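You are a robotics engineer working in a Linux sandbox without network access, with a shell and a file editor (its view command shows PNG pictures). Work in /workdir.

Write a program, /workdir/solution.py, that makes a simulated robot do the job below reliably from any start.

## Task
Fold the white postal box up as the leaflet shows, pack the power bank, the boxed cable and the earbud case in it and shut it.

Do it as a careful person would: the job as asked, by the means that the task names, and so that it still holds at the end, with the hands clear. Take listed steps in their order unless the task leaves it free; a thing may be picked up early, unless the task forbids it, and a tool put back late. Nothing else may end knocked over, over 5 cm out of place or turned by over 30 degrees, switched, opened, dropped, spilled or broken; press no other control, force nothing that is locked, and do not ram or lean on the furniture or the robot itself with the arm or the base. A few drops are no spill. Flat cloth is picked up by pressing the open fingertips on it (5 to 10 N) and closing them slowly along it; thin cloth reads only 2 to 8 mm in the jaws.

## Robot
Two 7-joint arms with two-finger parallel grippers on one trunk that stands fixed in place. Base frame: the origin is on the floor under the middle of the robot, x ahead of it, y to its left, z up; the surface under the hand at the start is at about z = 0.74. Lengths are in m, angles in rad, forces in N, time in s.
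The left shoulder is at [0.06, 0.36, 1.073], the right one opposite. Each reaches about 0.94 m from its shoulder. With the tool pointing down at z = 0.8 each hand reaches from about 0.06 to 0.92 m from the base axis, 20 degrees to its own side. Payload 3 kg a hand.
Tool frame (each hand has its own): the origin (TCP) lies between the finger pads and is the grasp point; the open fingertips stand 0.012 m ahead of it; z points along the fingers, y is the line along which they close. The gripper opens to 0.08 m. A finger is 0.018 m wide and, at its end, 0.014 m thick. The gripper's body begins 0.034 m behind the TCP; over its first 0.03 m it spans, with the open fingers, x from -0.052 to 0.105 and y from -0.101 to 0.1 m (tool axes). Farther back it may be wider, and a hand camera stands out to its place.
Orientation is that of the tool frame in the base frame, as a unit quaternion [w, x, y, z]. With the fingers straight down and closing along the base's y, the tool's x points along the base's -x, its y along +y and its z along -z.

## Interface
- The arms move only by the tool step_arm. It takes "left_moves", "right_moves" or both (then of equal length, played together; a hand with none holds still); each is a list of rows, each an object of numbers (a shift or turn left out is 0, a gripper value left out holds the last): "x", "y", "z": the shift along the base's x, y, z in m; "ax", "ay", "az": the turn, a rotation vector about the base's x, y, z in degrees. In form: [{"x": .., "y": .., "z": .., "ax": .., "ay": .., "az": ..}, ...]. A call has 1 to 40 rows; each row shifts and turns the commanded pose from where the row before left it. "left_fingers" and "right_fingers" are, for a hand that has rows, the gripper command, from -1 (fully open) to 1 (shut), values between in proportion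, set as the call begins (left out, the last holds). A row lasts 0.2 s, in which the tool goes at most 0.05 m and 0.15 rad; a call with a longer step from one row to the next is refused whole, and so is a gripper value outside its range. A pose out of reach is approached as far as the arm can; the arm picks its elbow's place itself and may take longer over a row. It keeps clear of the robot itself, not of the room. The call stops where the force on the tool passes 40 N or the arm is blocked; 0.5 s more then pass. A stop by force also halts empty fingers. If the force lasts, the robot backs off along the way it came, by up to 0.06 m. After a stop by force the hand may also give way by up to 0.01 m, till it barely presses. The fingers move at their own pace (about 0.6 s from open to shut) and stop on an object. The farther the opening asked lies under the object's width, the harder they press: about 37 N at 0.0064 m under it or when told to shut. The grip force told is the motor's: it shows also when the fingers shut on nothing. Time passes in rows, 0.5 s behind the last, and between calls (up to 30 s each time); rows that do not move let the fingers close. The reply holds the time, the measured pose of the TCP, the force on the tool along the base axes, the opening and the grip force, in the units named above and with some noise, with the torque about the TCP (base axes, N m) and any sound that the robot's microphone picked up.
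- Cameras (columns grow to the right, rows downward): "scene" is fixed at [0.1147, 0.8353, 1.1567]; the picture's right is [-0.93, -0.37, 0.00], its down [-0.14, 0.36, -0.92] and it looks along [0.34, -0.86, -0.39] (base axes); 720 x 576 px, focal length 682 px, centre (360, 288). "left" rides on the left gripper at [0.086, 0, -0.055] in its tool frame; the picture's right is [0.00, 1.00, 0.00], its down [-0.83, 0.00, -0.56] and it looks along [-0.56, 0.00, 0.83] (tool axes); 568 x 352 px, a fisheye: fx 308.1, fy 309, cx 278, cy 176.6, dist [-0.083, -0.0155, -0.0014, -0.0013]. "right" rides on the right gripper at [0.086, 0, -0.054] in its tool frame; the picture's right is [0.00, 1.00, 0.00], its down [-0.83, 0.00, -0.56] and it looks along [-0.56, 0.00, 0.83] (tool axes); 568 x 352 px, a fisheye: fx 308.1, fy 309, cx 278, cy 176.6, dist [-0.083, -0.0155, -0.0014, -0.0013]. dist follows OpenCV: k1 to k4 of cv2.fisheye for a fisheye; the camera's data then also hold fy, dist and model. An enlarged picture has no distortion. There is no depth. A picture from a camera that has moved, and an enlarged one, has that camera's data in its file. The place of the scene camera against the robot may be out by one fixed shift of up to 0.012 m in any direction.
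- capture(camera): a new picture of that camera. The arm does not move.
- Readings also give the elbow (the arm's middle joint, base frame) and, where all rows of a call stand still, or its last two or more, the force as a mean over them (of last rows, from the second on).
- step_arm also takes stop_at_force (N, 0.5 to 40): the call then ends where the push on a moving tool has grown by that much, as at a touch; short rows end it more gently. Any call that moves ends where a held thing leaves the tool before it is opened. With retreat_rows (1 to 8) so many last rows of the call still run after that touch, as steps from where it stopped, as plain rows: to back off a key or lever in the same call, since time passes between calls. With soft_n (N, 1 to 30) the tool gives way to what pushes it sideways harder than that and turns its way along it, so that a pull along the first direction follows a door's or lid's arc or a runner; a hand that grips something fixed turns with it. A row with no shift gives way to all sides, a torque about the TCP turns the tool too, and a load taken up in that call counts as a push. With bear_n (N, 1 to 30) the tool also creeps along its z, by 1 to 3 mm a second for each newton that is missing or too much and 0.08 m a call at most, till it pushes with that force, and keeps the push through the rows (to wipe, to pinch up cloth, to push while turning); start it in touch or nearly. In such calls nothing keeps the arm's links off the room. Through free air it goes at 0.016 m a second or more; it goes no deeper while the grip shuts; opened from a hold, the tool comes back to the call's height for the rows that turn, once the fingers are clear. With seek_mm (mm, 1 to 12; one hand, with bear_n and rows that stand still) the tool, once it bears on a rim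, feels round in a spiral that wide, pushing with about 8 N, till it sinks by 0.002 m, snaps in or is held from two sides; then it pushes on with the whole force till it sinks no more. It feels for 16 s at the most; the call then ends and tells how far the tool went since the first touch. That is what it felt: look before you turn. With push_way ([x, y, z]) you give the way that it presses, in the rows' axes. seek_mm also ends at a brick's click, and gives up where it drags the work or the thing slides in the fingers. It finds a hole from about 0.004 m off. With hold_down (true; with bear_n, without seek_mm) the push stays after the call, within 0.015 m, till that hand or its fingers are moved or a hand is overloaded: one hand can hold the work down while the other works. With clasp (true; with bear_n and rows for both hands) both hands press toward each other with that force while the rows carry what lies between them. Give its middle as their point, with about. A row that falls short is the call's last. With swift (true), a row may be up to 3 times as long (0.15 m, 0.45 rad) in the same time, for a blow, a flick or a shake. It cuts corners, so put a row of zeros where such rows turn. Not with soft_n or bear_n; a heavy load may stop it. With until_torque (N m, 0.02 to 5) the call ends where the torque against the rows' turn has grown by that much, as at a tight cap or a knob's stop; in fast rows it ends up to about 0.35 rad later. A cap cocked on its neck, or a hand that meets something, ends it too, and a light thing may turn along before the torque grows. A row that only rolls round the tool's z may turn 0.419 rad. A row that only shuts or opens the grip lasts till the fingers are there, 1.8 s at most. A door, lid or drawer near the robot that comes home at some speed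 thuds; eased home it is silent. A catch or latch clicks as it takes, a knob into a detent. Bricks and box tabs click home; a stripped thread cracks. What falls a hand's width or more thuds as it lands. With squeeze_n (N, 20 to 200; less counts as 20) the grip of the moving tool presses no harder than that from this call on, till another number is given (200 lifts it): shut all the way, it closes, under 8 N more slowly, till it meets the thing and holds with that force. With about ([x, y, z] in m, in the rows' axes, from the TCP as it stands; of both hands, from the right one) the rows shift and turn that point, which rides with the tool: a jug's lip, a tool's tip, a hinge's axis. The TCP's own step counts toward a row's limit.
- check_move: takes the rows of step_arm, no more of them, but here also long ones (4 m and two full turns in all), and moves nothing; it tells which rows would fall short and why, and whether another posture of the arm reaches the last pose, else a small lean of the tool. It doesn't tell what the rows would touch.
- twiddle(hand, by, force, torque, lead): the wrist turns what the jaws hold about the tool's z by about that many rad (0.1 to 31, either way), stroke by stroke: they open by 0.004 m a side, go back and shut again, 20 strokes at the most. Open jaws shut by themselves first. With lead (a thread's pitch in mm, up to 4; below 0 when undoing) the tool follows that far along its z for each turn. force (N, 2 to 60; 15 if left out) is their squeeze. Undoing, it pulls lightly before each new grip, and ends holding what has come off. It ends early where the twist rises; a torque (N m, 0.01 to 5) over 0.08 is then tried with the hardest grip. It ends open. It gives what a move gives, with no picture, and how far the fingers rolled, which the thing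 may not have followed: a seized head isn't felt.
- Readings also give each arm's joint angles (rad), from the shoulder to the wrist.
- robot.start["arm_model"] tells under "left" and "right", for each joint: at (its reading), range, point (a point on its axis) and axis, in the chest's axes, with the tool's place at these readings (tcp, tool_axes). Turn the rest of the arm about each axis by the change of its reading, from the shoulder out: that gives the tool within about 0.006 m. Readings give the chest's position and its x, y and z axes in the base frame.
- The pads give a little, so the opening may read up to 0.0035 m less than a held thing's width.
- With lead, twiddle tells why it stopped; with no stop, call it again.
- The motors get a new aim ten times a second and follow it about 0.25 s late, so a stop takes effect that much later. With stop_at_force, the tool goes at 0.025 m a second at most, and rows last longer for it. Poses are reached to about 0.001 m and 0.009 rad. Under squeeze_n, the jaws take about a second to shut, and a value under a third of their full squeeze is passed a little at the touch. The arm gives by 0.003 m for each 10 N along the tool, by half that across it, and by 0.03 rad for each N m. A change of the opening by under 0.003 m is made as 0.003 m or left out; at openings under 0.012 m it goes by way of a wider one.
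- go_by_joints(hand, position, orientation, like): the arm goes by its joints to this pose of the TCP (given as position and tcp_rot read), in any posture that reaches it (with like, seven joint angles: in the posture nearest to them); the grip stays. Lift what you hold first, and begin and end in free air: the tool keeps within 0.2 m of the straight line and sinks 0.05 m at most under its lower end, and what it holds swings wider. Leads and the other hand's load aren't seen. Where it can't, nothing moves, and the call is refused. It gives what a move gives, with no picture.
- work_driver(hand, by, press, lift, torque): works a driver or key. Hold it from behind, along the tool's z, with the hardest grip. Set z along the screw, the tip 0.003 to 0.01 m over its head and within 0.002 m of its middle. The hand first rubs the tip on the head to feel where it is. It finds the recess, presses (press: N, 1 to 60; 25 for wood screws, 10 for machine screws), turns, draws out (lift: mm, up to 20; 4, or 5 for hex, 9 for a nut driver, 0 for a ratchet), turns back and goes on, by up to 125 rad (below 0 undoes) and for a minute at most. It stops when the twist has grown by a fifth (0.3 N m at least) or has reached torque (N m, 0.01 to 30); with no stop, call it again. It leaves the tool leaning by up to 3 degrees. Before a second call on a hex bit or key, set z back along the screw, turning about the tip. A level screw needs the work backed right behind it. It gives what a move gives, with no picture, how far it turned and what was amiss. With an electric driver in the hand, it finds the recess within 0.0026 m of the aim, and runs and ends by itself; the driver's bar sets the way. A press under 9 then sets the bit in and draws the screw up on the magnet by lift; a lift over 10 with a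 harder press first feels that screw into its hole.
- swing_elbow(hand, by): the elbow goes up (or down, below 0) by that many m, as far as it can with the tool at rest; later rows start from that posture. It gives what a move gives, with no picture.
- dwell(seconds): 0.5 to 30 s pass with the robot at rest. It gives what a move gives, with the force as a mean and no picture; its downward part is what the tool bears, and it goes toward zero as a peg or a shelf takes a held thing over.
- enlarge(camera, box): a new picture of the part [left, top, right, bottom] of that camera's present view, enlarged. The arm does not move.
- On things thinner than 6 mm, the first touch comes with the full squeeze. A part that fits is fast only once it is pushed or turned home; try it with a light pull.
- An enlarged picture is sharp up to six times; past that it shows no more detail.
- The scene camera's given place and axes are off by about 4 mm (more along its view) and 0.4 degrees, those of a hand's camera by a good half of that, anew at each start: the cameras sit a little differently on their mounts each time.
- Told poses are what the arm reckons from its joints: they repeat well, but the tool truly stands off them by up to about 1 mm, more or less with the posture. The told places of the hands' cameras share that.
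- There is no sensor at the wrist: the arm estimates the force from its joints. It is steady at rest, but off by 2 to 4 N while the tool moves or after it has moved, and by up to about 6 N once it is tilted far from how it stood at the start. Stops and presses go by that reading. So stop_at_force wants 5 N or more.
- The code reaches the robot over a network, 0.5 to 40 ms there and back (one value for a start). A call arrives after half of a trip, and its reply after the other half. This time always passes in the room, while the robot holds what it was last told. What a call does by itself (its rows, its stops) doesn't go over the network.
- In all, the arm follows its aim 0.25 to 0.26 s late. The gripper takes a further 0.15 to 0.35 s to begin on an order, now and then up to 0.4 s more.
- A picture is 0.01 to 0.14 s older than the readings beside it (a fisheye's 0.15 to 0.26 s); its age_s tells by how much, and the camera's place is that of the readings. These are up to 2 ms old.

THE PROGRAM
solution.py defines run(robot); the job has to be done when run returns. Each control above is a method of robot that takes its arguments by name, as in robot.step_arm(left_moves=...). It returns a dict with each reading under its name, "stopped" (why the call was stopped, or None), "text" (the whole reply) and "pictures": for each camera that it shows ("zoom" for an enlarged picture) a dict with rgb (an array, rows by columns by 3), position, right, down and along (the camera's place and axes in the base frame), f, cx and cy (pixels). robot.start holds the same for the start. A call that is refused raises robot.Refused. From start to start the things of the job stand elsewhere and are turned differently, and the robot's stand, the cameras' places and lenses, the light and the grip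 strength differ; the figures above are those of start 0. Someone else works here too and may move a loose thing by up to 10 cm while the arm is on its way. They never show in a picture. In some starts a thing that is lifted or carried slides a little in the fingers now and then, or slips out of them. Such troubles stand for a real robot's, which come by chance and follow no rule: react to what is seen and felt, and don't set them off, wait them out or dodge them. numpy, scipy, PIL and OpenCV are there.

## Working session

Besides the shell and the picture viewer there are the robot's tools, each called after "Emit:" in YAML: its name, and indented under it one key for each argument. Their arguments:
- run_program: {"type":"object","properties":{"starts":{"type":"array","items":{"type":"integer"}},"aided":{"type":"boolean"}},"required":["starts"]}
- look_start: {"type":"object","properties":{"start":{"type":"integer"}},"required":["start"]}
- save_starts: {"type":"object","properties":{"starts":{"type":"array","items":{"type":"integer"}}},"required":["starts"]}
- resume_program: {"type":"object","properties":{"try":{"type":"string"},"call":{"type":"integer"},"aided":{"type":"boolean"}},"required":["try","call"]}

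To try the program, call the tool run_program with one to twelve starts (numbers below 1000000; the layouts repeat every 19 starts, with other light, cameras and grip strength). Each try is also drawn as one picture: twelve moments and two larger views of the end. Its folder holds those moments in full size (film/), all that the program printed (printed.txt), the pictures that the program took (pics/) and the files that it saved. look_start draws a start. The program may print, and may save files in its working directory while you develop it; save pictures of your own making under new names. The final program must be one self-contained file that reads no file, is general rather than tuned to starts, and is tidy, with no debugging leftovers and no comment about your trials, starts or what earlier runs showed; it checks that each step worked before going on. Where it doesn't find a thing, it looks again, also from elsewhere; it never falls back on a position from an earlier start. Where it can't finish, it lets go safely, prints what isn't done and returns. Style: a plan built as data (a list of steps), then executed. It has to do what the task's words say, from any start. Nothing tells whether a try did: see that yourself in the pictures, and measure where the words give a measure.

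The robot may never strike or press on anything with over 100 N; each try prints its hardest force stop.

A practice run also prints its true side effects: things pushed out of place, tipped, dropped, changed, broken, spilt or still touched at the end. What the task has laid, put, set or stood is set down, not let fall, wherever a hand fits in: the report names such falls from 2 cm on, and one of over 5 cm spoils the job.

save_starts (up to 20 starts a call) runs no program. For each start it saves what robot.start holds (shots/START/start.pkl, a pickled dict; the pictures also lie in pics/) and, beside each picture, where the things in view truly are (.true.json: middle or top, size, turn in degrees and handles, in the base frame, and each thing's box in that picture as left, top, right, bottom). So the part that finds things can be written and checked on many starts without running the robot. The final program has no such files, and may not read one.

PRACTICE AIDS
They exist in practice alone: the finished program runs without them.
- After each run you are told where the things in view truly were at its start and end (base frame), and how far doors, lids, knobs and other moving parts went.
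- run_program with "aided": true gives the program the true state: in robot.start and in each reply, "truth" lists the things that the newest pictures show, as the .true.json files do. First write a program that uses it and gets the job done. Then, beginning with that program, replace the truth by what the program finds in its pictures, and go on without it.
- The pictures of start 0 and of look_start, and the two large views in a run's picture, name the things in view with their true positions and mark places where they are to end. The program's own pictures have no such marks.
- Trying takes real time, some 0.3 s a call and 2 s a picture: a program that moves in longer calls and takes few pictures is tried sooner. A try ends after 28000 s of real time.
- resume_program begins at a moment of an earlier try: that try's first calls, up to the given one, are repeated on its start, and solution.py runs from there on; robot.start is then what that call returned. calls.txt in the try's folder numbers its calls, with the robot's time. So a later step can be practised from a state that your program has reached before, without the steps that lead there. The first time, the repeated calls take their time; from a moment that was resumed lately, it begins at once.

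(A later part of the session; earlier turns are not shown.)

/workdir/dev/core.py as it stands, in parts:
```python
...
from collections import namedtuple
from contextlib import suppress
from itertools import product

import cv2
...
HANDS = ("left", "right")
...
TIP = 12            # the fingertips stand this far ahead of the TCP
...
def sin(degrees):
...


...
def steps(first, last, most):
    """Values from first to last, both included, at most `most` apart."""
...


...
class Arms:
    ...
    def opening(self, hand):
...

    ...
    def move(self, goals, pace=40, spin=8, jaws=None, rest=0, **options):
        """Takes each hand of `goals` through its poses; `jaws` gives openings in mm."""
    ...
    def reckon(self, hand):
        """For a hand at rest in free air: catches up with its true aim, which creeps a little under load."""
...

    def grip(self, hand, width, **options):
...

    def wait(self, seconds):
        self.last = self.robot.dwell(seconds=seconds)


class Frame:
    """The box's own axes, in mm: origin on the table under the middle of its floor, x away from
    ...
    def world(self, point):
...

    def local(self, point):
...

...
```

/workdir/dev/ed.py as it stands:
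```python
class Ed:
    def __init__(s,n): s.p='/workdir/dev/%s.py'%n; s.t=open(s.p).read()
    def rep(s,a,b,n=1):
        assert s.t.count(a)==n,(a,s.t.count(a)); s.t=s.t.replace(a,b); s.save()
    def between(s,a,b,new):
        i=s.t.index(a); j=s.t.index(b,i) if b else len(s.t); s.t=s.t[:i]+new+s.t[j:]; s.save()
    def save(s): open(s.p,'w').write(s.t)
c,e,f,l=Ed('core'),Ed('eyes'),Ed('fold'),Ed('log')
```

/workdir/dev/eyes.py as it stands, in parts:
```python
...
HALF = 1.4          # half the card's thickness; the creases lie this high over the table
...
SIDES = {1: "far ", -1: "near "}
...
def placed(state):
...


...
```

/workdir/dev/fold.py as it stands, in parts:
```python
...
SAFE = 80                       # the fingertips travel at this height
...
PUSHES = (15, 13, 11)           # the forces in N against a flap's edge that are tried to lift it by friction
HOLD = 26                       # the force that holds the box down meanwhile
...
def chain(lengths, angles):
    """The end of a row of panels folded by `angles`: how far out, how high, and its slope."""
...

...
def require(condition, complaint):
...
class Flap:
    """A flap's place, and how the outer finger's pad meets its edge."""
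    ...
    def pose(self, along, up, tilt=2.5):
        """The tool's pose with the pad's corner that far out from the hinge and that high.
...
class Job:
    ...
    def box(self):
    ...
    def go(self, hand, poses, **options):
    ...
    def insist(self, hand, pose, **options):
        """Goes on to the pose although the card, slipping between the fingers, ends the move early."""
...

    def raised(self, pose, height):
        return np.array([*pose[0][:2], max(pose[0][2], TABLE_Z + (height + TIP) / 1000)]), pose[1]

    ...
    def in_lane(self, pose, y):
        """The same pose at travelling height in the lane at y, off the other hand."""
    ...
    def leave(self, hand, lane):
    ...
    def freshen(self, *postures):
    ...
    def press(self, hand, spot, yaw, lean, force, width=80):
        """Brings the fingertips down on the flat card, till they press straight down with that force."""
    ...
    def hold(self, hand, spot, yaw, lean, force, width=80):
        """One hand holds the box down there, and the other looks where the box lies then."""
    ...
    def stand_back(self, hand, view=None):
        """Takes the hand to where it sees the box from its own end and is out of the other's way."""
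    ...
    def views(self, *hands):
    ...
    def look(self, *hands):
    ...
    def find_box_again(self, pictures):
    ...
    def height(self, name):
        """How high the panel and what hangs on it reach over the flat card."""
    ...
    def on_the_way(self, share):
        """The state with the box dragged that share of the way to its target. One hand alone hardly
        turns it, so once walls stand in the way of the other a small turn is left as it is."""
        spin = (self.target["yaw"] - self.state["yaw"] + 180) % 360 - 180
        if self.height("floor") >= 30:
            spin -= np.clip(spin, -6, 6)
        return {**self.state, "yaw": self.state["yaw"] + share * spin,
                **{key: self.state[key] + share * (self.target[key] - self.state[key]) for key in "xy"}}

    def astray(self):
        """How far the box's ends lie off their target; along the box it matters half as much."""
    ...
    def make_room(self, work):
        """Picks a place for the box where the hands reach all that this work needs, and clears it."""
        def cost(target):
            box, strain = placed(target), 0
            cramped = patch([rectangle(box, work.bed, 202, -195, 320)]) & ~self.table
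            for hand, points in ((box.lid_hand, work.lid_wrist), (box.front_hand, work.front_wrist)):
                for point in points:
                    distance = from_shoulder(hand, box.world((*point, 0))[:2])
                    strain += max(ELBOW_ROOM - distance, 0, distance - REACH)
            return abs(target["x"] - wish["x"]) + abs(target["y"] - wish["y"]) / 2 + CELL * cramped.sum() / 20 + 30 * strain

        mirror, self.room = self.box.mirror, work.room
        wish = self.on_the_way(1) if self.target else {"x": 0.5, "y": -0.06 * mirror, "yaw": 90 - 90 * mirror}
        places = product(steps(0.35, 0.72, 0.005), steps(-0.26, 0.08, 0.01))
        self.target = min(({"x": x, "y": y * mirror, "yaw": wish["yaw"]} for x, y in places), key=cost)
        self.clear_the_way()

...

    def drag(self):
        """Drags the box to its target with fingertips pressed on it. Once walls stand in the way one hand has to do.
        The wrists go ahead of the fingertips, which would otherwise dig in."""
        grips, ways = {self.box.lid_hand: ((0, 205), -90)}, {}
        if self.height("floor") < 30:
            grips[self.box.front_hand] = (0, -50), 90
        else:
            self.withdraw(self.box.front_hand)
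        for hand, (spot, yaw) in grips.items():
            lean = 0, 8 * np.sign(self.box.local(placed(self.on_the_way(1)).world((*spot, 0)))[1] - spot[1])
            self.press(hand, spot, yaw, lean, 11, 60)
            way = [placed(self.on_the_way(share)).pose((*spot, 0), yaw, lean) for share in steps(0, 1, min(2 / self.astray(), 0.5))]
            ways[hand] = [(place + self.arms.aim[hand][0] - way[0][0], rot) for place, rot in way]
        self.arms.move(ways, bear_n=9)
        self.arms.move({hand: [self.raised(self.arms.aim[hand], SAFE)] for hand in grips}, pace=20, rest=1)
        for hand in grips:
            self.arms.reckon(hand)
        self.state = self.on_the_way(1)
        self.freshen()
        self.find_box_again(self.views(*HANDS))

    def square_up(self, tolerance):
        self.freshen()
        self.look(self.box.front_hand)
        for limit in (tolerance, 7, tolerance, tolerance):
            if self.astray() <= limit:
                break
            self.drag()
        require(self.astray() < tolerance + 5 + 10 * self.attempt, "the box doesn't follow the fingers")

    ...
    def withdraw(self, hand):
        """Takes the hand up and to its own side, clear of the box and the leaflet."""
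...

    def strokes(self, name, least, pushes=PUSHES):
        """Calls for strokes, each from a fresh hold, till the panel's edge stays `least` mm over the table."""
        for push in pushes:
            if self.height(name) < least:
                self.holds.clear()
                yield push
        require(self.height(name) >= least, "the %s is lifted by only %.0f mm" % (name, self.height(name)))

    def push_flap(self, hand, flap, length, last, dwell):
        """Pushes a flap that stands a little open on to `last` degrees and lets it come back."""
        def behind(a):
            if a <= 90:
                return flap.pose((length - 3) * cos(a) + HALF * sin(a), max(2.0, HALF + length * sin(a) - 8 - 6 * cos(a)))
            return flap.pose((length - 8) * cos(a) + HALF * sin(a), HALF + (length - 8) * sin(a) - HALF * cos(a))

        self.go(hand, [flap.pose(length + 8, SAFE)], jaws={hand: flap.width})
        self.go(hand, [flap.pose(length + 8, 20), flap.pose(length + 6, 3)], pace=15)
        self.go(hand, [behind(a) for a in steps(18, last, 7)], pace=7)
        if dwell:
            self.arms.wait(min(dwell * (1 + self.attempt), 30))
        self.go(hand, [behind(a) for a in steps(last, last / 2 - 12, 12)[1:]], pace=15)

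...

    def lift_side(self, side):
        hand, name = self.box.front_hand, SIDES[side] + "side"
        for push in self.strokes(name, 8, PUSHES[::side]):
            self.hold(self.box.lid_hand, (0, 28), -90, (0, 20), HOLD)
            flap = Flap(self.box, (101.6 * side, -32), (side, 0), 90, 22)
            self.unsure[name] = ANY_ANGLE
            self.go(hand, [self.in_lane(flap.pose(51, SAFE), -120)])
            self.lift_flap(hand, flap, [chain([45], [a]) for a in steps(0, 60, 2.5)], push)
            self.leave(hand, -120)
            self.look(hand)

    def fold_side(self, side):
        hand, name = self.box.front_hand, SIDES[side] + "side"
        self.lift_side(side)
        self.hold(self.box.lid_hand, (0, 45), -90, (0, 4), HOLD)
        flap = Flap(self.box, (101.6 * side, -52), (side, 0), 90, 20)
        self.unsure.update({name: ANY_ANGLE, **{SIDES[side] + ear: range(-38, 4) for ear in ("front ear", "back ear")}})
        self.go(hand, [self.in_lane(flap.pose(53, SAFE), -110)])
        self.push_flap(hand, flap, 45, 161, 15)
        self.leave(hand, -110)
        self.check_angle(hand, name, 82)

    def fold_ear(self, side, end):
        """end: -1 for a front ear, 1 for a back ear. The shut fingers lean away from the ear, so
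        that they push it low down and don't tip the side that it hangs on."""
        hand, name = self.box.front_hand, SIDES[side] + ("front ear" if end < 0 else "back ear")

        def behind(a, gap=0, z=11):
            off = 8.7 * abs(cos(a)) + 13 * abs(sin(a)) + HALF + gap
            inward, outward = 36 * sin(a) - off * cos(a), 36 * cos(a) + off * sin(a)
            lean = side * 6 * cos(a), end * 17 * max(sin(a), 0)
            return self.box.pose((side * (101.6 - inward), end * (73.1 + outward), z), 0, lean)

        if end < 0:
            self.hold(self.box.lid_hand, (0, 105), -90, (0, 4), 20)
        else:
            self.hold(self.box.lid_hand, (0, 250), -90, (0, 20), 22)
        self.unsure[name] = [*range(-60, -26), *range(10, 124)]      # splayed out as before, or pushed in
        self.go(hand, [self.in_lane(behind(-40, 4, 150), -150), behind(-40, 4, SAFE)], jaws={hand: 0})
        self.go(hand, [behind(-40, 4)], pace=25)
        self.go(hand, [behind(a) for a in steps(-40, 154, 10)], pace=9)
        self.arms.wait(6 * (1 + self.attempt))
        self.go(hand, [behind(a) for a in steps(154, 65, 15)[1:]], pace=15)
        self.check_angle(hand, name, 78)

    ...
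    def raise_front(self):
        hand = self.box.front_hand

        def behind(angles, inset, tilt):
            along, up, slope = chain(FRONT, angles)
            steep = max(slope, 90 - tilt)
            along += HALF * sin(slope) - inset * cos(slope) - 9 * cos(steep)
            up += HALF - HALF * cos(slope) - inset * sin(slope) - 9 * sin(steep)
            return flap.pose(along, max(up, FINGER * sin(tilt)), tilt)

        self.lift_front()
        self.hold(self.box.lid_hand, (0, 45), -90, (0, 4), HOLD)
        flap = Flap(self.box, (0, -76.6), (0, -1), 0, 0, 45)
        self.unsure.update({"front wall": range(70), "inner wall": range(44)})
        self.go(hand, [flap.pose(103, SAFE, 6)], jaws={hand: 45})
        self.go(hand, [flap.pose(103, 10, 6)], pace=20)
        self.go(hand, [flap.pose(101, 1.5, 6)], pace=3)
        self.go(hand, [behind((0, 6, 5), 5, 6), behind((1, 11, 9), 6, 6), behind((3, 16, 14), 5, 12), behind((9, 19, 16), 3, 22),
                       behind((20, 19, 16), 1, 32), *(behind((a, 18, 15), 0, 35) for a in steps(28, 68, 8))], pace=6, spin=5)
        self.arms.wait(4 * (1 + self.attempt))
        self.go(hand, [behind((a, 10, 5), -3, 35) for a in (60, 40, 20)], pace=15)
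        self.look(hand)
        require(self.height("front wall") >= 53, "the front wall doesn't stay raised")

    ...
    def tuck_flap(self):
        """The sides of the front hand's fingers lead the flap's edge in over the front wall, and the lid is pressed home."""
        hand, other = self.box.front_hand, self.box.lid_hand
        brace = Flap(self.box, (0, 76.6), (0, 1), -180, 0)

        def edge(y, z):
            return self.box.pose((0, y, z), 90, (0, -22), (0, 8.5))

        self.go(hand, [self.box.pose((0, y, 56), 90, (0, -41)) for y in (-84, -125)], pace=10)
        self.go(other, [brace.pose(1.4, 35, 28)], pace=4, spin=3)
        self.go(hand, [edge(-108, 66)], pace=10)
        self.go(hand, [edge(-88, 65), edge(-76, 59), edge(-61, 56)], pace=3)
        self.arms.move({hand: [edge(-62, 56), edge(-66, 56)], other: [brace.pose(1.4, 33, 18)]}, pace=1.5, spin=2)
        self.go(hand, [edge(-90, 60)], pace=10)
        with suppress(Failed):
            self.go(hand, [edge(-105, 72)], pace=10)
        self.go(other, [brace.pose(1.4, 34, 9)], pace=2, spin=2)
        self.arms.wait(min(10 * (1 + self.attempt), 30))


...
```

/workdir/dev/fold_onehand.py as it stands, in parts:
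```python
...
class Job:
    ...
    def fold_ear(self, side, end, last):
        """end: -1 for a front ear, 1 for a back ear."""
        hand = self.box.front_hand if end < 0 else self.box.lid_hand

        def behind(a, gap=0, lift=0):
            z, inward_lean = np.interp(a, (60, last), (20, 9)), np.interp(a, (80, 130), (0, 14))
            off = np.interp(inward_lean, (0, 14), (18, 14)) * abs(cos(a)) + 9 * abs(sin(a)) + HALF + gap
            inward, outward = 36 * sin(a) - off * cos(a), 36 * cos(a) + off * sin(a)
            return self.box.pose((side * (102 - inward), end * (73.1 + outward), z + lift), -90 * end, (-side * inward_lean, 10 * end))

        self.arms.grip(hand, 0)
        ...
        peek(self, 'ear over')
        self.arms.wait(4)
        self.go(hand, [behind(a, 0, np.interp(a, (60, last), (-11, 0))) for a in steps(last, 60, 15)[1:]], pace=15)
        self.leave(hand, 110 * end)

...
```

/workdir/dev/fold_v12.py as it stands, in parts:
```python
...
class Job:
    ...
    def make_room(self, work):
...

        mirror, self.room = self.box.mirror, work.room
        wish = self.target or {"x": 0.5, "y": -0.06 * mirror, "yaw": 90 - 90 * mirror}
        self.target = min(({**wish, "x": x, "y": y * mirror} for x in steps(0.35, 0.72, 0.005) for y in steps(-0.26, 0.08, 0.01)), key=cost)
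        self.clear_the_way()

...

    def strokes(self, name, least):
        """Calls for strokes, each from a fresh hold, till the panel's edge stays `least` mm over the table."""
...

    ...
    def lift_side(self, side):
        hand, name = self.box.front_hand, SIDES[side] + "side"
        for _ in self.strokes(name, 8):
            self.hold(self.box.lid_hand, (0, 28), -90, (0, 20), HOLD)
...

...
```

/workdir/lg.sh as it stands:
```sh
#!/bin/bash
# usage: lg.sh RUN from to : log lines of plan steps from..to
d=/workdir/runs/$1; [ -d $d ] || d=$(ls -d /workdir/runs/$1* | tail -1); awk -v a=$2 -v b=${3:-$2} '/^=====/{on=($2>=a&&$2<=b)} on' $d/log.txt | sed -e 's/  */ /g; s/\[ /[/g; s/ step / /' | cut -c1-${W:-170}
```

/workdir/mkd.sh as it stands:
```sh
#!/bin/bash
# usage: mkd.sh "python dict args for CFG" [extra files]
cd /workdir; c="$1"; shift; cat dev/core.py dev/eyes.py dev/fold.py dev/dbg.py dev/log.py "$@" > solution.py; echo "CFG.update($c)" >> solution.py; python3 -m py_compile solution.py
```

```bash
cd /workdir && W=150 ./lg.sh 138_start37 3 4 | sed -e 's/ e[0-9]* j[-0-9.]* e[0-9]* j[-0-9.]*$//' | awk '$1>=105&&$1<=113 || $1>=131&&$1<=136 || $1>=153&&$1<=159|| $1>=177&&$1<=183' | sed -e 's/ o[78][09]//g'; python3 dev/strokes.py 138 | sed -e 's/=[-0-9]*\/[-0-9?]*//g' | cut -c1-330; cat dev/x10.py | head -30
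```

```text
105 t158 *W [111.7 -24.3 5.7] F[-1 0 4] L [-0. 28.5 5.6] F[-1 0 25]
106 t159 *W [111.7 -24.4 5.8] F[0 0 3] L [-0. 28.5 5.6] F[-2 1 25]
107 t160 *W [106.2 -24.4 5.7] F[0 0 2] L [-0. 28.5 5.6] F[-1 1 25]
108 t161 *W [105.3 -24.7 5.8] F[9 2 0] L [-0.5 28.4 5.6] F[-2 1 25]
109 t162 *W [104.2 -25.7 5.8] F[10 2 0] L [-1.3 28.2 5.6] F[-4 1 25]
110 t163 *W [103.7 -26. 5.4] F[11 1 1] L [-1.6 28.2 5.6] F[-5 2 25]
111 t164 *W [102.9 -26.4 5.6] F[14 0 1] L [-1.9 28.1 5.2] F[-7 3 26]
112 t169 *W [79.6 -26.9 43.4] F[11 -1 12] L [-3.1 27.7 5.5] F[-9 3 26]
113 t170 *W [112.7 -24.4 32.1] F[-1 1 1] L [-3. 27.7 5.5] F[-9 3 26]
131 t189 *W [-110.5 -23.8 5.9] F[1 0 6] L [-1.5 27.5 5.7] F[-1 1 24]
132 t189 *W [-111. -23.9 5.8] F[0 1 1] L [-1.5 27.5 5.7] F[-2 1 25]
133 t190 *W [-106.5 -23.9 5.7] F[-3 0 4] L [-1.5 27.5 5.7] F[-1 1 24]
134 t191 *W [-105.7 -23.8 5.5] F[-10 0 4] L [-1.2 27.7 5.7] F[-1 1 24]
135 t197 *W [-76.5 -23. 38.4] F[0 1 0] d[0.1 1.2 1.1] L [0.3 28.3 5.5] F[1 0 23]
136 t198 *W [-112.2 -23.2 33. ] F[0 1 0] L [0.3 28.3 5.5] F[1 0 23]
153 t215 *W [-111.6 -23.2 5.6] F[-2 0 8] L [1.3 26.4 5.7] F[-2 1 24]
154 t216 *W [-111.5 -23.2 5.7] F[-2 1 5] L [1.4 26.4 5.7] F[-2 0 24]
155 t217 *W [-106. -23.9 5.9] F[-3 -1 5] L [1.4 26.4 5.7] F[-1 1 24]
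156 t218 *W [-105.7 -23.7 5.7] F[-8 -2 6] L [1.4 26.4 5.7] F[-1 1 23]
157 t219 *W [-105.2 -23.2 5.4] F[-12 -2 7] L [1.7 26.6 5.7] F[0 1 23]
158 t224 *W [-74.2 -22.8 36.4] F[-1 0 1] L [4.2 28. 5.7] F[3 3 22]
159 t226 *W [-113.1 -22.7 32.2] F[1 2 1] L [4.2 27.9 5.7] F[3 3 22]
177 t243 *W [-111.5 -23. 5.3] F[-1 -1 9] L [0.5 28.1 5.6] F[-3 2 24]
178 t244 *W [-111.5 -23. 5.5] F[-1 -1 5] L [0.5 28.1 5.6] F[-3 2 24]
179 t245 *W [-107.6 -23. 5.5] F[-3 -1 5] L [0.5 28.1 5.6] F[-3 2 24]
180 t246 *W [-106. -22.9 5.2] F[-9 -1 5] L [0.6 28.1 5.6] F[-2 2 24]
181 t247 *W [-105.5 -22.5 5.1] F[-16 -4 9] L [0.9 28.2 5.6] F[-2 4 28]
182 t252 *W [-74.1 -22.7 34.3] F[0 1 -1] L [3.5 29.8 5.5] F[4 2 23]
183 t253 *W [-113.6 -21.9 32.1] F[0 0 0] d[-0.8 2.2 -0.1] L [3.5 29.8 5.5] F[5 2 23]
138_start16 | 3: 13,2>14,14(-3)  | 4: 11,7>0,0(0)  12,7>7,4(1)  | 10: 13,5>21,12(-3)  | 20: 14,2>16,14(4)  | 23: 13,5>22,14(4)  | 26: 18,9>21,20(-2) 
138_start17 | 3: 13,-2>11,12(-2)  | 4: 13,5>0,0(-2)  12,6>0,-1(-1)  16,7>1,0(-1)  11,3>1,0(-1)  14,5>7,2(-1) 
138_start37 | 3: 14,1>11,12(-1)  | 4: 10,4>0,0(1)  12,7>1,1(0)  16,9>0,-1(1)  11,3>1,0(0) STOP  11,5>0,0(0)  11,4>1,-1(0)  13,8>1,-1(0)  12,4>0,1(0)  11,6>1,0(0)  14,9>1,0(0)  11,6>0,0(1)  14,6>1,-1(0)  13,7>1,0(-1)  11,5>17,13(-3)  | 10: 13,4>21,11(-4)  | 20: 13,3>12,12(6)  | 23: 13,5>22,11(5)  | 26: 18,7>17,23(-6) 
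138_start41 | 3: 15,2>14,13(-1)  | 4: 8,7>1,2(0)  12,6>6,6(0)  | 10: 13,7>19,11(-3)  | 20: 13,-3>13,8(-2)  | 23: 14,5>22,10(3)  | 26: 14,2>15,18(-2) 
138_start47 | 3: 14,3>16,16(-2)  | 4: 10,2>15,15(-6)  | 10: 14,8>24,15(-4)  10,6>8,7(0) 
138_start48 | 3: 14,0>16,14(0)  | 4: 9,3>0,0(2)  12,3>0,-1(1)  15,6>1,-1(2) STOP  | 10: 13,6>22,16(-2)  | 20: 13,2>14,14(1)  | 23: 15,6>25,14(3)  | 26: 16,4>20,20(-1) 
138_start51 | 3: 12,2>13,13(-4)  | 4: 12,7>2,0(0)  | 10: 14,5>21,12(-4)  | 20: 13,4>15,15(3)  | 23: 15,4>24,11(7)  | 26: 17,6>26,18(-2) 

import json as _js
_TR=open('trials.jsonl','w')
def reading(j,hand,flap,free):
    f=j.arms.force(hand)-free; x,z=flap.corner(j.arms.pose(hand)); xa,za=flap.corner(j.arms.aim[hand])
    w=Rotation.from_matrix(j.arms.pose(hand)[1]@j.arms.aim[hand][1].T).as_rotvec(degrees=True)@j.box.axes
    return dict(F=f@flap.outward,Fz=f[2],Fs=f@np.cross([0,0,1],flap.outward),x=x,z=z,xa=xa,za=za,w=list(w),H=list(j.arms.force(OTHER[hand])@j.box.axes),hp=list(j.box.local(j.arms.pose(OTHER[hand])[0])))
def trial(self,kind,P):
    global PUSH
    W,L=self.box.front_hand,self.box.lid_hand
    self.holds.clear(); Flap.pose.__defaults__=(P['tilt'],); PUSH=P.get('push',15); aside=P.get('aside',22)
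    if kind in(1,-1):
        hand,length,lane=W,45,-120; self.hold(L,(0,28),-90,(0,20),P.get('hold',HOLD)); flap=Flap(self.box,(101.6*kind,P.get('y',-32)),(kind,0),90,aside,P.get('width',80)); edge=lambda a:chain([45],[a])
    elif kind==2:
        hand,length,lane=L,37,340; self.hold(W,(-12,170),0,(-20,0),HOLD,70); flap=Flap(self.box,(20,264.6),(0,1),-180,aside,60); edge=lambda a:chain([37],[a])
    else:
        hand,length,lane=W,95.4,-150; self.hold(L,(0,45),-90,(0,4),HOLD); flap=Flap(self.box,(-18,-76.6),(0,-1),180,aside,60); edge=lambda a:chain(FRONT,(0,a*.75,a*.75))
    self.go(hand,[self.in_lane(flap.pose(length+6,150 if kind==2 else SAFE),lane),flap.pose(length+6,SAFE)],jaws={hand:flap.width},rest=1)
    free=self.arms.force(hand)
    inset=self.meet_edge(hand,flap,length)
    a=reading(self,hand,flap,free); a['x']+=45-length; a['xa']+=45-length
    give,path=0.45*PUSH,[]
    for along,up,slope in [edge(a_) for a_ in steps(0,CFG['to'],P['step'])[1:]]:
        deep,lead=give+slope*P['ramp'],slope*P['lead']
        path.append(flap.pose(along-deep*cos(slope)-lead*sin(slope)+give-inset,up-deep*sin(slope)+lead*cos(slope)-P.get('low',0.5)))
    self.go(hand,path,pace=6)
    b=reading(self,hand,flap,free)
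    self.go(hand,[flap.pose(length+8,12)],pace=10)
    _TR.write(_js.dumps(dict(side=kind,**P,inset=inset,a=a,b=b))+'\n'); _TR.flush()
    self.leave(hand,lane)
```

```bash
cd /workdir && for r in 135 136 137; do cat runs/${r}_start13/printed.txt | sed -e 's/  */ /g; s/ hz.*//' | tr -d '\n' | sed -e 's/more/\nmore/g; s/H\[[^]]*\]//g' | cut -c1-420; echo; done; ls runs/*/trials.jsonl; grep -h "variants" runs/13[0-7]*/solution.py 2>/dev/null | grep CFG.update | cut -c1-600; ls runs/137_start13
```

```text
{} 11.7 r44.2 t-0.3 F14,-6,-5 j0.17 | SLIP{} 12.2 r44.2 t-0.2 F13,-6,-5 j0.14 | SLIPnside=-0/0 nside=1/0[3] END call 171 t=242


more 6.0 side -1.5 {'hx': 40, 'hy': 8, 'want': 18} 2.1 r44.0 t-0.4 F13,-2,-2  | 2.7 r44.1 t-0.4 F15,-1,-1  | 7.0 r43.8 t-0.5 F15,-4,-2  | 7.0 r44.1 t-0.5 F16,-4,0  | 10.1 r44.0 t0.6 F18,-4,-1  | SLIP
more 7.4 side -3.8 {'hx': 40, 'hy': 8, 'want': 18} 2.9 r44.1 t-0.3 F12,-1,-4  | 2.6 r43.9 t-0.3 F14,0,-2  | 6.1 r44.0 t-0.2 F15,-3,-3  | 6.7 r44.0 t0.2 F16,-3,-1  | SLIP
more 4.2 side -1.2 {'hx': 40, 'hy': 8, 'want': 18} 5.9 r44.4 t-0.5 F11,-3,-0  | 7.4 r44.3 t-0.4 F16,-3,-1  | 13.5 r44.2 t-0.6 F17,-6,-1  | 13.3 r44.3 t-0.5 F16,-5,-1  | SLIP
more 3.4 side -2.1 {'hx': 40, 'hy': 8, 'want': 18} 5.2 r44.4 t-0.7 F14,-4,-3  | 5.9 r44.6 t-0.4 F16,-3,-1  | 11.4 r44.3 t-0.4 F17,-6,-0  | 11.4 r44.3 t-0.4 F17,-5,-1  | 17.0 r44.2 t-0.2 F18,-7,-0  | 22.4 r44.5 t-0.3 F19,-7,-1  | 31.3 r44.7 t-0.1 F21,-7,0  | 55.4 r44.6 t-0.3 F23,-5,-0 nside=-0/0 nside=0/0 fside=0/0 fside=27/25[3] END call 273 t=301


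more 0.0 side 0.0 {'step': 1.25} -0.0 r44.2 t-0.5 F14,5,-2  | 6.8 r43.9 t-0.5 F13,-4,-2  | 11.6 r43.8 t-0.2 F13,-6,-4  | 11.7 r44.0 t-0.2 F13,-6,-4  | 13.2 r43.8 t-0.3 F13,-7,-2  | 14.6 r43.9 t-0.1 F14,-7,-4  | 14.6 r44.1 t-0.1 F15,-7,-5  | SLIP
more 0.0 side 0.0 {'step': 1.25, 'push': 11, 'ramp': 0.1} 0.0 r44.2 t-0.4 F12,4,-5  | 8.5 r44.1 t-0.3 F12,-4,-4  | 12.2 r43.9 t-0.1 F11,-5,-4  | 14.4 r44.1 t-0.5 F11,-6,-3  | 15.0 r44.2 t-0.1 F11,-6,-4  | 15.7 r44.1 t-0.1 F12,-6,-6  | 16.8 r44.2 t-0.0 F11,-7,-5  | 17.6 r44.1 t0.0 F11,-7,-5  | 19.0 r44.1 t-0.1 F13,-6,-4  | 19.9 r44.1 t-0.0 F14,-7,-6  | 52.9 r44.1 t0.2 F27,-8,-5 nside=0/0 nside=29/23[3] END call 209 t=

runs/126_start10/trials.jsonl
runs/126_start2/trials.jsonl
runs/126_start4/trials.jsonl
runs/127_start12/trials.jsonl
runs/127_start2/trials.jsonl
runs/127_start5/trials.jsonl
runs/127_start7/trials.jsonl
runs/129_start13/trials.jsonl
runs/129_start15/trials.jsonl
CFG.update(first=4,last=4,variants=[dict(aside=14),dict(tilt=4),dict(tilt=1.7),dict(shift=-2.5),dict(aside=30),dict(ramp=0.4),dict(ramp=0.4,shift=-3)])
CFG.update(first=3,last=3,sides=[-1,1],variants=[dict(cuts=[0,1,4,6,7,8,9,10,12,24])])
CFG.update(first=3,last=3,sides=[-1,1],variants=[dict(ramp=0.7,cap=10,cuts=[0,6,8,10,14,24])]*2)
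CFG.update(first=3,last=3,sides=[-1,1],variants=[dict(hx=40,hy=8,ramp=0.3,cuts=[0,6,8,10,14,24])]*2)
CFG.update(first=3,last=3,sides=[-1],variants=[dict(post=(ELBOW_OUT,ELBOW_UP))]*2)
CFG.update(first=3,last=3,sides=[-1,1],variants=[dict(hx=40,hy=8,want=18,cuts=[0,2,2,4,4,6,8,12,24])]*2)
CFG.update(first=3,last=3,sides=[-1],variants=[dict(step=1.25,cuts=[0,1,8,11,12,13,14,15,16,17,18,48]),dict(step=1.25,push=11,ramp=0.1,cuts=[0,1,8,11,12,13,14,15,16,17,18,48])])
calls.txt
film
film.png
log.txt
pics
printed.txt
rec.pkl
solution.py
st3.pkl
st4.pkl
```

```bash
cd /workdir && python3 - <<'P'
exec(open('/workdir/dev/ed.py').read())
f.rep('''    def lift_side(self, side):
        hand, name = self.box.front_hand, SIDES[side] + "side"
        for push''','''    def tilt_floor(self):
        """Bends the near crease from the other end: the near side is held on the table, and the floor
        is tilted up by the far side, which already stands a little open."""
        hand = self.box.front_hand

        def behind(tilt, bend):
            along, up, slope = chain((203.2, 45), (tilt, bend))
            return flap.pose(along + HALF * sin(slope), max(up - 10, 3))

        self.hold(self.box.lid_hand, (-115, 22), 0, (0, 0), HOLD, 60)
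        flap = Flap(self.box, (-101.6, -32), (1, 0), 90, 10, 50)
        arc = [behind(a, 42 + 3 * self.attempt - a / 8) for a in steps(0, 42, 3)]
        self.unsure.update({"near side": range(50), "far side": range(70)})
        self.go(hand, [self.in_lane(flap.pose(256, SAFE), -120), flap.pose(256, SAFE)], jaws={hand: flap.width})
        self.go(hand, [flap.pose(256, 20), flap.pose(254, 3)], pace=15)
        self.go(hand, [behind(0, 15), *arc], pace=7)
        self.arms.wait(4)
        self.go(hand, [*arc[::-1], flap.pose(256, 20)], pace=12)
        self.leave(hand, -120)
        self.stand_back(self.box.lid_hand)
        self.look(hand)

    def lift_side(self, side):
        hand, name = self.box.front_hand, SIDES[side] + "side"
        if side < 0 and self.height(name) < 3 and self.attempt % 2 == 0:
            self.tilt_floor()
        for push''')
f.rep('PUSHES[::side]):','PUSHES):')
f.rep('self.strokes(name, 8, PUSHES):','self.strokes(name, 8):')
f.rep('def strokes(self, name, least, pushes=PUSHES):','def strokes(self, name, least):')
f.rep('for push in pushes:','for push in PUSHES:')
f.rep('self.push_flap(hand, flap, 45, 161, 15)','self.push_flap(hand, flap, 45, 156, 15)')
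# ears
f.rep('''        that they push it low down and don't tip the side that it hangs on."""''','''        that they push it low down and don't tip the side that it hangs on. They rise a little
        as it passes square, so that its corner doesn't catch in a slot of the floor."""''')
f.rep('''        self.go(hand, [behind(a) for a in steps(-40, 154, 10)], pace=9)
        self.arms.wait(6 * (1 + self.attempt))
        self.go(hand, [behind(a) for a in steps(154, 65, 15)[1:]], pace=15)''','''        self.go(hand, [behind(a, 0, 11 + max(5 - abs(a - 105) / 8, 0)) for a in steps(-40, 154, 10)], pace=9)
        self.wait(6)
        self.go(hand, [behind(a, 0, 11 + (154 - a) / 20) for a in steps(154, 65, 15)[1:]], pace=15)''')
f.rep('self.arms.wait(min(dwell * (1 + self.attempt), 30))','self.wait(dwell)')
f.rep('self.arms.wait(4 * (1 + self.attempt))','self.wait(4)')
f.rep('self.arms.wait(min(10 * (1 + self.attempt), 30))','self.wait(10)')
f.rep('''    def raised(self, pose, height):''','''    def wait(self, seconds):
        """Gives a crease time to take its set, more of it at each attempt."""
        self.arms.wait(min(seconds * (1 + self.attempt), 30))

    def raised(self, pose, height):''')
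f.rep('        self.arms.wait(4)\n','        self.wait(4)\n')
# moving the box
f.between('    def drag(self):','    def square_up','''    def take_by_wall(self):
        """Takes the finished front wall between the jaws. Returns the hand's pose for any state of the box."""
        hand = self.box.front_hand
        self.withdraw(self.box.lid_hand)
        self.go(hand, [self.box.pose((0, -73.2, z), 0) for z in (130, 60)], jaws={hand: 36})
        self.go(hand, [self.box.pose((0, -73.2, 25), 0)], pace=10)
        self.insist(hand, self.arms.aim[hand], jaws={hand: 0}, squeeze_n=20, rest=6)
        require(self.arms.opening(hand) > 5, "the front wall isn't in the jaws")
        return {hand: lambda box: box.pose((0, -73.2, 26), 0)}

    def take_by_pressing(self):
        """Presses fingertips on the card; once walls stand in the way one hand has to do. The wrists go
        ahead of the fingertips, which would otherwise dig in. Returns each hand's pose for any state of the box."""
        spots, grips = {self.box.lid_hand: ((0, 205), -90)}, {}
        if self.height("floor") < 30:
            spots[self.box.front_hand] = (0, -50), 90
        else:
            self.withdraw(self.box.front_hand)
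        for hand, (spot, yaw) in spots.items():
            lean = 0, 8 * np.sign(self.box.local(placed(self.on_the_way(1)).world((*spot, 0)))[1] - spot[1])
            self.press(hand, spot, yaw, lean, 11, 60)
            point = self.box.local(self.arms.aim[hand][0] + self.arms.aim[hand][1][:, 2] * TIP / 1000)
            grips[hand] = partial(Frame.pose, point=point, yaw=yaw, lean=lean)
        return grips

    def drag(self):
        """Slides the box toward its target, and looks how far it has come."""
        by_wall = self.state["wall top"] > 0
        grips = self.take_by_wall() if by_wall else self.take_by_pressing()
        states = [self.on_the_way(share) for share in steps(0, 1, min(2 / self.astray(), 0.5))]
        with suppress(Failed):
            self.arms.move({hand: [grip(placed(state)) for state in states] for hand, grip in grips.items()}, **({} if by_wall else {"bear_n": 9}))
        self.state = min(states, key=lambda state: sum(np.linalg.norm(grip(placed(state))[0] - self.arms.aim[hand][0]) for hand, grip in grips.items()))
        if by_wall:
            self.insist(self.box.front_hand, self.arms.aim[self.box.front_hand], jaws={self.box.front_hand: 36}, squeeze_n=200)
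        self.arms.move({hand: [self.raised(self.arms.aim[hand], 60)] for hand in grips}, pace=20, rest=1)
        for hand in grips:
            self.arms.reckon(hand)
        self.freshen()
        self.find_box_again(self.views(*HANDS))

''')
f.rep('''        """The state with the box dragged that share of the way to its target. One hand alone hardly
        turns it, so once walls stand in the way of the other a small turn is left as it is."""''','''        """The state with the box dragged that share of the way to its target. One hand pressed on it
        hardly turns it, so while loose walls stand in the way of the other a small turn is left as it is."""''')
f.rep('''        if self.height("floor") >= 30:
            spin''','''        if self.height("floor") >= 30 and not self.state["wall top"]:
            spin''')
f.rep('''        wish = self.on_the_way(1) if self.target else {"x": 0.5,''','''        wish = self.target or {"x": 0.5,''')
f.rep('''        places = product(steps(0.35, 0.72, 0.005), steps(-0.26, 0.08, 0.01))
        self.target = min(({"x": x, "y": y * mirror, "yaw": wish["yaw"]} for x, y in places), key=cost)
''','''        self.target = min(({**wish, "x": x, "y": y * mirror} for x in steps(0.35, 0.72, 0.005) for y in steps(-0.26, 0.08, 0.01)), key=cost)
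''')
f.rep('for limit in (tolerance, 7, tolerance, tolerance):','for limit in (tolerance, 7, tolerance, tolerance, tolerance):')
c.rep('from contextlib import suppress\n','from contextlib import suppress\nfrom functools import partial\n')
P
grep -n "wall top" dev/fold.py | cut -c1-140; ./mkd.sh "last=4"
```

```text
11:FRONT = (45, 6.9, 43.5)         # front wall, wall top and inner wall
12:LOCKED = {"front wall": 89.5, "wall top": 82, "inner wall": 97,
309:        if self.height("floor") >= 30 and not self.state["wall top"]:
381:        by_wall = self.state["wall top"] > 0
682:        if self.state["wall top"]:
```

Emit:
run_program:
  starts: [37,47,41]
  aided: true

```text
start 37: the program ran to its end; ended at 314 s after 211 calls; force stops 0; side effects: post box is still touched; picture: runs/141_start37/film.png
truly, at the start (base frame, m): white postal box middle [0.591, 0.091, 0.741], turned -179.0 degrees; power bank middle [0.639, 0.38, 0.75], turned -163.0 degrees; white postal box inside top [0.591, 0.09, 0.743], turned -179.0 degrees; boxed cable middle [0.703, -0.259, 0.75], turned 172.0 degrees; earbud case middle [0.545, -0.275, 0.75], turned 137.0 degrees; white postal box right front ear middle [0.465, 0.191, 0.741], turned to -0.0 degrees (shut 90.0, open 0.0); white postal box wall top middle [0.589, 0.217, 0.741], turned to -0.0 degrees (shut 90.0, open 0.0); white postal box front wall middle [0.589, 0.191, 0.741], turned to -0.0 degrees (shut 90.0, open 0.0); white postal box inner wall middle [0.589, 0.242, 0.741], turned to 0.0 degrees (shut 90.0, open 0.0); white postal box right side middle [0.467, 0.089, 0.741], turned to 0.0 degrees (shut 90.0, open 0.0); white postal box lid flap middle [0.596, -0.191, 0.741], turned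 to 0.0 degrees (shut 90.0, open 0.0); white postal box left front ear middle [0.713, 0.195, 0.741], turned to -0.0 degrees (shut 90.0, open 0.0); white postal box lid middle [0.595, -0.102, 0.741], turned to 0.0 degrees (shut 90.0, open 0.0); white postal box right back ear middle [0.469, -0.009, 0.741], turned to 0.0 degrees (shut 90.0, open 0.0); white postal box back wall middle [0.593, -0.008, 0.741], turned to -0.0 degrees (shut 90.0, open 0.0); white postal box right lid wing middle [0.481, -0.107, 0.741], turned to 0.0 degrees (shut 90.0, open 0.0)
truly, at the end (base frame, m): white postal box middle [0.6, 0.061, 0.741], turned -178.0 degrees; power bank middle [0.64, 0.444, 0.75], turned 180.0 degrees; white postal box inside top [0.6, 0.06, 0.743], turned -178.0 degrees; boxed cable middle [0.704, -0.382, 0.75], turned -180.0 degrees; earbud case middle [0.544, -0.364, 0.75], turned 1.0 degrees; white postal box back wall middle [0.603, -0.038, 0.742], turned to 0.0 degrees (shut 90.0, open 0.0); white postal box right side middle [0.479, 0.057, 0.754], turned to 32.7 degrees (shut 90.0, open 0.0); white postal box left side middle [0.721, 0.066, 0.752], turned to 26.6 degrees (shut 90.0, open 0.0); white postal box front wall middle [0.596, 0.16, 0.742], turned to 0.8 degrees (shut 90.0, open 0.0); white postal box right back ear middle [0.483, -0.042, 0.754], turned to 0.9 degrees (shut 90.0, open 0.0); white postal box left back ear middle [0.725, -0.033, 0.752], turned to 0.0 degrees (shut 90.0, open 0.0); white postal box wall top middle [0.595, 0.186, 0.742], turned to -0.0 degrees (shut 90.0, open 0.0); white postal box lid middle [0.607, -0.132, 0.742], turned to -0.0 degrees (shut 90.0, open 0.0); white postal box right front ear middle [0.475, 0.158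, 0.754], turned to 0.0 degrees (shut 90.0, open 0.0); white postal box left front ear middle [0.717, 0.168, 0.752], turned to -0.0 degrees (shut 90.0, open 0.0); white postal box inner wall middle [0.594, 0.212, 0.743], turned to -0.0 degrees (shut 90.0, open 0.0)
truly, parts that move: white postal box right front ear turns from 90 (shut) to 0 (open) degrees: -0 at the start, -0 to -0 on the way, 0 at the end; white postal box wall top turns from 90 (shut) to 0 (open) degrees: -0 at the start, -0 to -0 on the way, -0 at the end; white postal box front wall turns from 90 (shut) to 0 (open) degrees: -0 at the start, -0 to 1.6 on the way, 0.8 at the end; white postal box inner wall turns from 90 (shut) to 0 (open) degrees: 0 at the start, 0 to 0 on the way, -0 at the end; white postal box right side turns from 90 (shut) to 0 (open) degrees: 0 at the start, 0 to 69.5 on the way, 32.7 at the end; white postal box lid flap turns from 90 (shut) to 0 (open) degrees: 0 at the start, 0 to 0 on the way, 0 at the end; white postal box left front ear turns from 90 (shut) to 0 (open) degrees: -0 at the start, -0 to -0 on the way, -0 at the end; white postal box lid turns from 90 (shut) to 0 (open) degrees: 0 at the start, 0 to 0 on the way, -0 at the end
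fside=2/0 fside=0/0 fside=30/26 nside=7/9 fside=26/27 nside=36/33
[4] END call 211 t=314

start 47: the program ran to its end; ended at 318 s after 195 calls; force stops 0; side effects: post box is still touched; picture: runs/141_start47/film.png
truly, at the start (base frame, m): white postal box middle [0.372, 0.027, 0.741], turned -6.0 degrees; power bank middle [0.45, 0.487, 0.75], turned 154.0 degrees; white postal box inside top [0.372, 0.029, 0.743], turned -6.0 degrees; boxed cable middle [0.369, -0.253, 0.75], turned 57.0 degrees; earbud case middle [0.249, -0.221, 0.75], turned -21.0 degrees; box leaflet middle [0.663, 0.137, 0.873], turned -91.0 degrees; white postal box right front ear middle [0.484, -0.088, 0.741], turned to -0.0 degrees (shut 90.0, open 0.0); white postal box right lid wing middle [0.507, 0.209, 0.741], turned to 0.0 degrees (shut 90.0, open 0.0); white postal box right side middle [0.495, 0.013, 0.741], turned to 0.0 degrees (shut 90.0, open 0.0); white postal box right back ear middle [0.506, 0.111, 0.741], turned to 0.0 degrees (shut 90.0, open 0.0); white postal box inner wall middle [0.355, -0.122, 0.741], turned to 0.0 degrees (shut 90.0, open 0.0); white postal box wall top middle [0.358, -0.097, 0.741], turned to -0.0 degrees (shut 90.0, open 0.0); white postal box front wall middle [0.361, -0.071, 0.741], turned to -0.0 degrees (shut 90.0, open 0.0); white postal box lid middle [0.394, 0.219, 0.741], turned to 0.0 degrees (shut 90.0, open 0.0); white postal box lid flap middle [0.404, 0.308, 0.741], turned to 0.0 degrees (shut 90.0, open 0.0); white postal box back wall middle [0.383, 0.126, 0.741], turned to -0.0 degrees (shut 90.0, open 0.0)
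truly, at the end (base frame, m): white postal box middle [0.364, 0.06, 0.741], turned -1.0 degrees; power bank middle [0.45, 0.487, 0.75], turned 154.0 degrees; white postal box inside top [0.364, 0.061, 0.743], turned -1.0 degrees; boxed cable middle [0.391, -0.322, 0.75], turned 0.0 degrees; white postal box back wall middle [0.366, 0.159, 0.742], turned to 0.0 degrees (shut 90.0, open 0.0); white postal box left side middle [0.244, 0.062, 0.754], turned to 33.5 degrees (shut 90.0, open 0.0); white postal box right side middle [0.486, 0.057, 0.751], turned to 25.6 degrees (shut 90.0, open 0.0); white postal box front wall middle [0.362, -0.04, 0.742], turned to 0.8 degrees (shut 90.0, open 0.0); white postal box left back ear middle [0.246, 0.16, 0.754], turned to 0.9 degrees (shut 90.0, open 0.0); white postal box right back ear middle [0.488, 0.156, 0.751], turned to 0.0 degrees (shut 90.0, open 0.0); white postal box wall top middle [0.362, -0.066, 0.742], turned to -0.0 degrees (shut 90.0, open 0.0); white postal box lid middle [0.368, 0.253, 0.742], turned to -0.1 degrees (shut 90.0, open 0.0); white postal box left front ear middle [0.242, -0.04, 0.754], turned to 0.0 degrees (shut 90.0, open 0.0); white postal box inner wall middle [0.361, -0.091, 0.742], turned to -0.0 degrees (shut 90.0, open 0.0); white postal box right front ear middle [0.484, -0.044, 0.751], turned to -0.0 degrees (shut 90.0, open 0.0); white postal box left lid wing middle [0.254, 0.258, 0.742], turned to 1.4 degrees (shut 90.0, open 0.0)
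truly, parts that move: white postal box right front ear turns from 90 (shut) to 0 (open) degrees: -0 at the start, -0 to -0 on the way, -0 at the end; white postal box right lid wing turns from 90 (shut) to 0 (open) degrees: 0 at the start, 0 to 0 on the way, 0 at the end; white postal box right side turns from 90 (shut) to 0 (open) degrees: 0 at the start, 0 to 57.2 on the way, 25.6 at the end; white postal box right back ear turns from 90 (shut) to 0 (open) degrees: 0 at the start, 0 to 0 on the way, 0 at the end; white postal box inner wall turns from 90 (shut) to 0 (open) degrees: 0 at the start, 0 to 0 on the way, -0 at the end; white postal box wall top turns from 90 (shut) to 0 (open) degrees: -0 at the start, -0 to -0 on the way, -0 at the end; white postal box front wall turns from 90 (shut) to 0 (open) degrees: -0 at the start, -0 to 2 on the way, 0.8 at the end; white postal box lid turns from 90 (shut) to 0 (open) degrees: 0 at the start, -0.1 to 4.8 on the way, -0.1 at the end
[4] the arm stopped: row 3 (row 3: the arm would meet the other arm; short by 0.013 m and 0.0 rad)
fside=20/25 nside=6/9 fside=21/26 nside=4/? nside=46/34
[4] END call 195 t=318

start 41: the program ran to its end; ended at 255 s after 166 calls; force stops 0; side effects: post box is still touched; picture: runs/141_start41/film.png
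truly, at the start (base frame, m): white postal box middle [0.712, 0.056, 0.741], turned 6.0 degrees; power bank middle [0.613, 0.446, 0.75], turned -58.0 degrees; white postal box inside top [0.712, 0.058, 0.743], turned 6.0 degrees; boxed cable middle [0.597, -0.212, 0.75], turned -9.0 degrees; earbud case middle [0.697, -0.446, 0.75], turned 52.0 degrees; white postal box left lid wing middle [0.578, 0.239, 0.741], turned to 0.0 degrees (shut 90.0, open 0.0); white postal box left back ear middle [0.578, 0.141, 0.741], turned to 0.0 degrees (shut 90.0, open 0.0); white postal box left side middle [0.589, 0.043, 0.741], turned to 0.0 degrees (shut 90.0, open 0.0); white postal box lid middle [0.691, 0.248, 0.741], turned to 0.0 degrees (shut 90.0, open 0.0); white postal box back wall middle [0.701, 0.155, 0.741], turned to -0.0 degrees (shut 90.0, open 0.0); white postal box lid flap middle [0.682, 0.337, 0.741], turned to 0.0 degrees (shut 90.0, open 0.0); white postal box left front ear middle [0.6, -0.059, 0.741], turned to -0.0 degrees (shut 90.0, open 0.0); white postal box inner wall middle [0.728, -0.094, 0.741], turned to 0.0 degrees (shut 90.0, open 0.0); white postal box wall top middle [0.725, -0.069, 0.741], turned to -0.0 degrees (shut 90.0, open 0.0); white postal box front wall middle [0.723, -0.043, 0.741], turned to -0.0 degrees (shut 90.0, open 0.0); white postal box right lid wing middle [0.805, 0.263, 0.741], turned to 0.0 degrees (shut 90.0, open 0.0)
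truly, at the end (base frame, m): white postal box middle [0.658, -0.088, 0.741], turned 0.0 degrees; power bank middle [0.613, 0.446, 0.75], turned -58.0 degrees; white postal box inside top [0.658, -0.087, 0.743], turned 0.0 degrees; boxed cable middle [0.583, -0.472, 0.75], turned 0.0 degrees; earbud case middle [0.697, -0.446, 0.75], turned 52.0 degrees; white postal box back wall middle [0.658, 0.011, 0.742], turned to 0.0 degrees (shut 90.0, open 0.0); white postal box left side middle [0.537, -0.089, 0.753], turned to 30.5 degrees (shut 90.0, open 0.0); white postal box right side middle [0.78, -0.087, 0.752], turned to 27.1 degrees (shut 90.0, open 0.0); white postal box front wall middle [0.659, -0.188, 0.742], turned to 0.8 degrees (shut 90.0, open 0.0); white postal box left back ear middle [0.537, 0.009, 0.753], turned to 0.9 degrees (shut 90.0, open 0.0); white postal box right back ear middle [0.779, 0.011, 0.752], turned to 0.0 degrees (shut 90.0, open 0.0); white postal box lid middle [0.657, 0.105, 0.742], turned to -0.0 degrees (shut 90.0, open 0.0); white postal box wall top middle [0.659, -0.214, 0.742], turned to -0.0 degrees (shut 90.0, open 0.0); white postal box inner wall middle [0.66, -0.239, 0.743], turned to -0.0 degrees (shut 90.0, open 0.0); white postal box left front ear middle [0.538, -0.191, 0.753], turned to 0.0 degrees (shut 90.0, open 0.0); white postal box right front ear middle [0.781, -0.189, 0.752], turned to -0.0 degrees (shut 90.0, open 0.0)
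truly, parts that move: white postal box left lid wing turns from 90 (shut) to 0 (open) degrees: 0 at the start, 0 to 5.9 on the way, 1.5 at the end; white postal box left back ear turns from 90 (shut) to 0 (open) degrees: 0 at the start, 0 to 0.9 on the way, 0.9 at the end; white postal box left side turns from 90 (shut) to 0 (open) degrees: 0 at the start, 0 to 65.7 on the way, 30.5 at the end; white postal box lid turns from 90 (shut) to 0 (open) degrees: 0 at the start, 0 to 0 on the way, -0 at the end; white postal box back wall turns from 90 (shut) to 0 (open) degrees: -0 at the start, -0 to 11.7 on the way, 0 at the end; white postal box lid flap turns from 90 (shut) to 0 (open) degrees: 0 at the start, 0 to 0 on the way, 0 at the end; white postal box left front ear turns from 90 (shut) to 0 (open) degrees: -0 at the start, -0 to -0 on the way, 0 at the end; white postal box inner wall turns from 90 (shut) to 0 (open) degrees: 0 at the start, 0 to 0 on the way, -0 at the end
fside=36/27 nside=8/9 fside=26/27 nside=36/30
[4] END call 166 t=254
```

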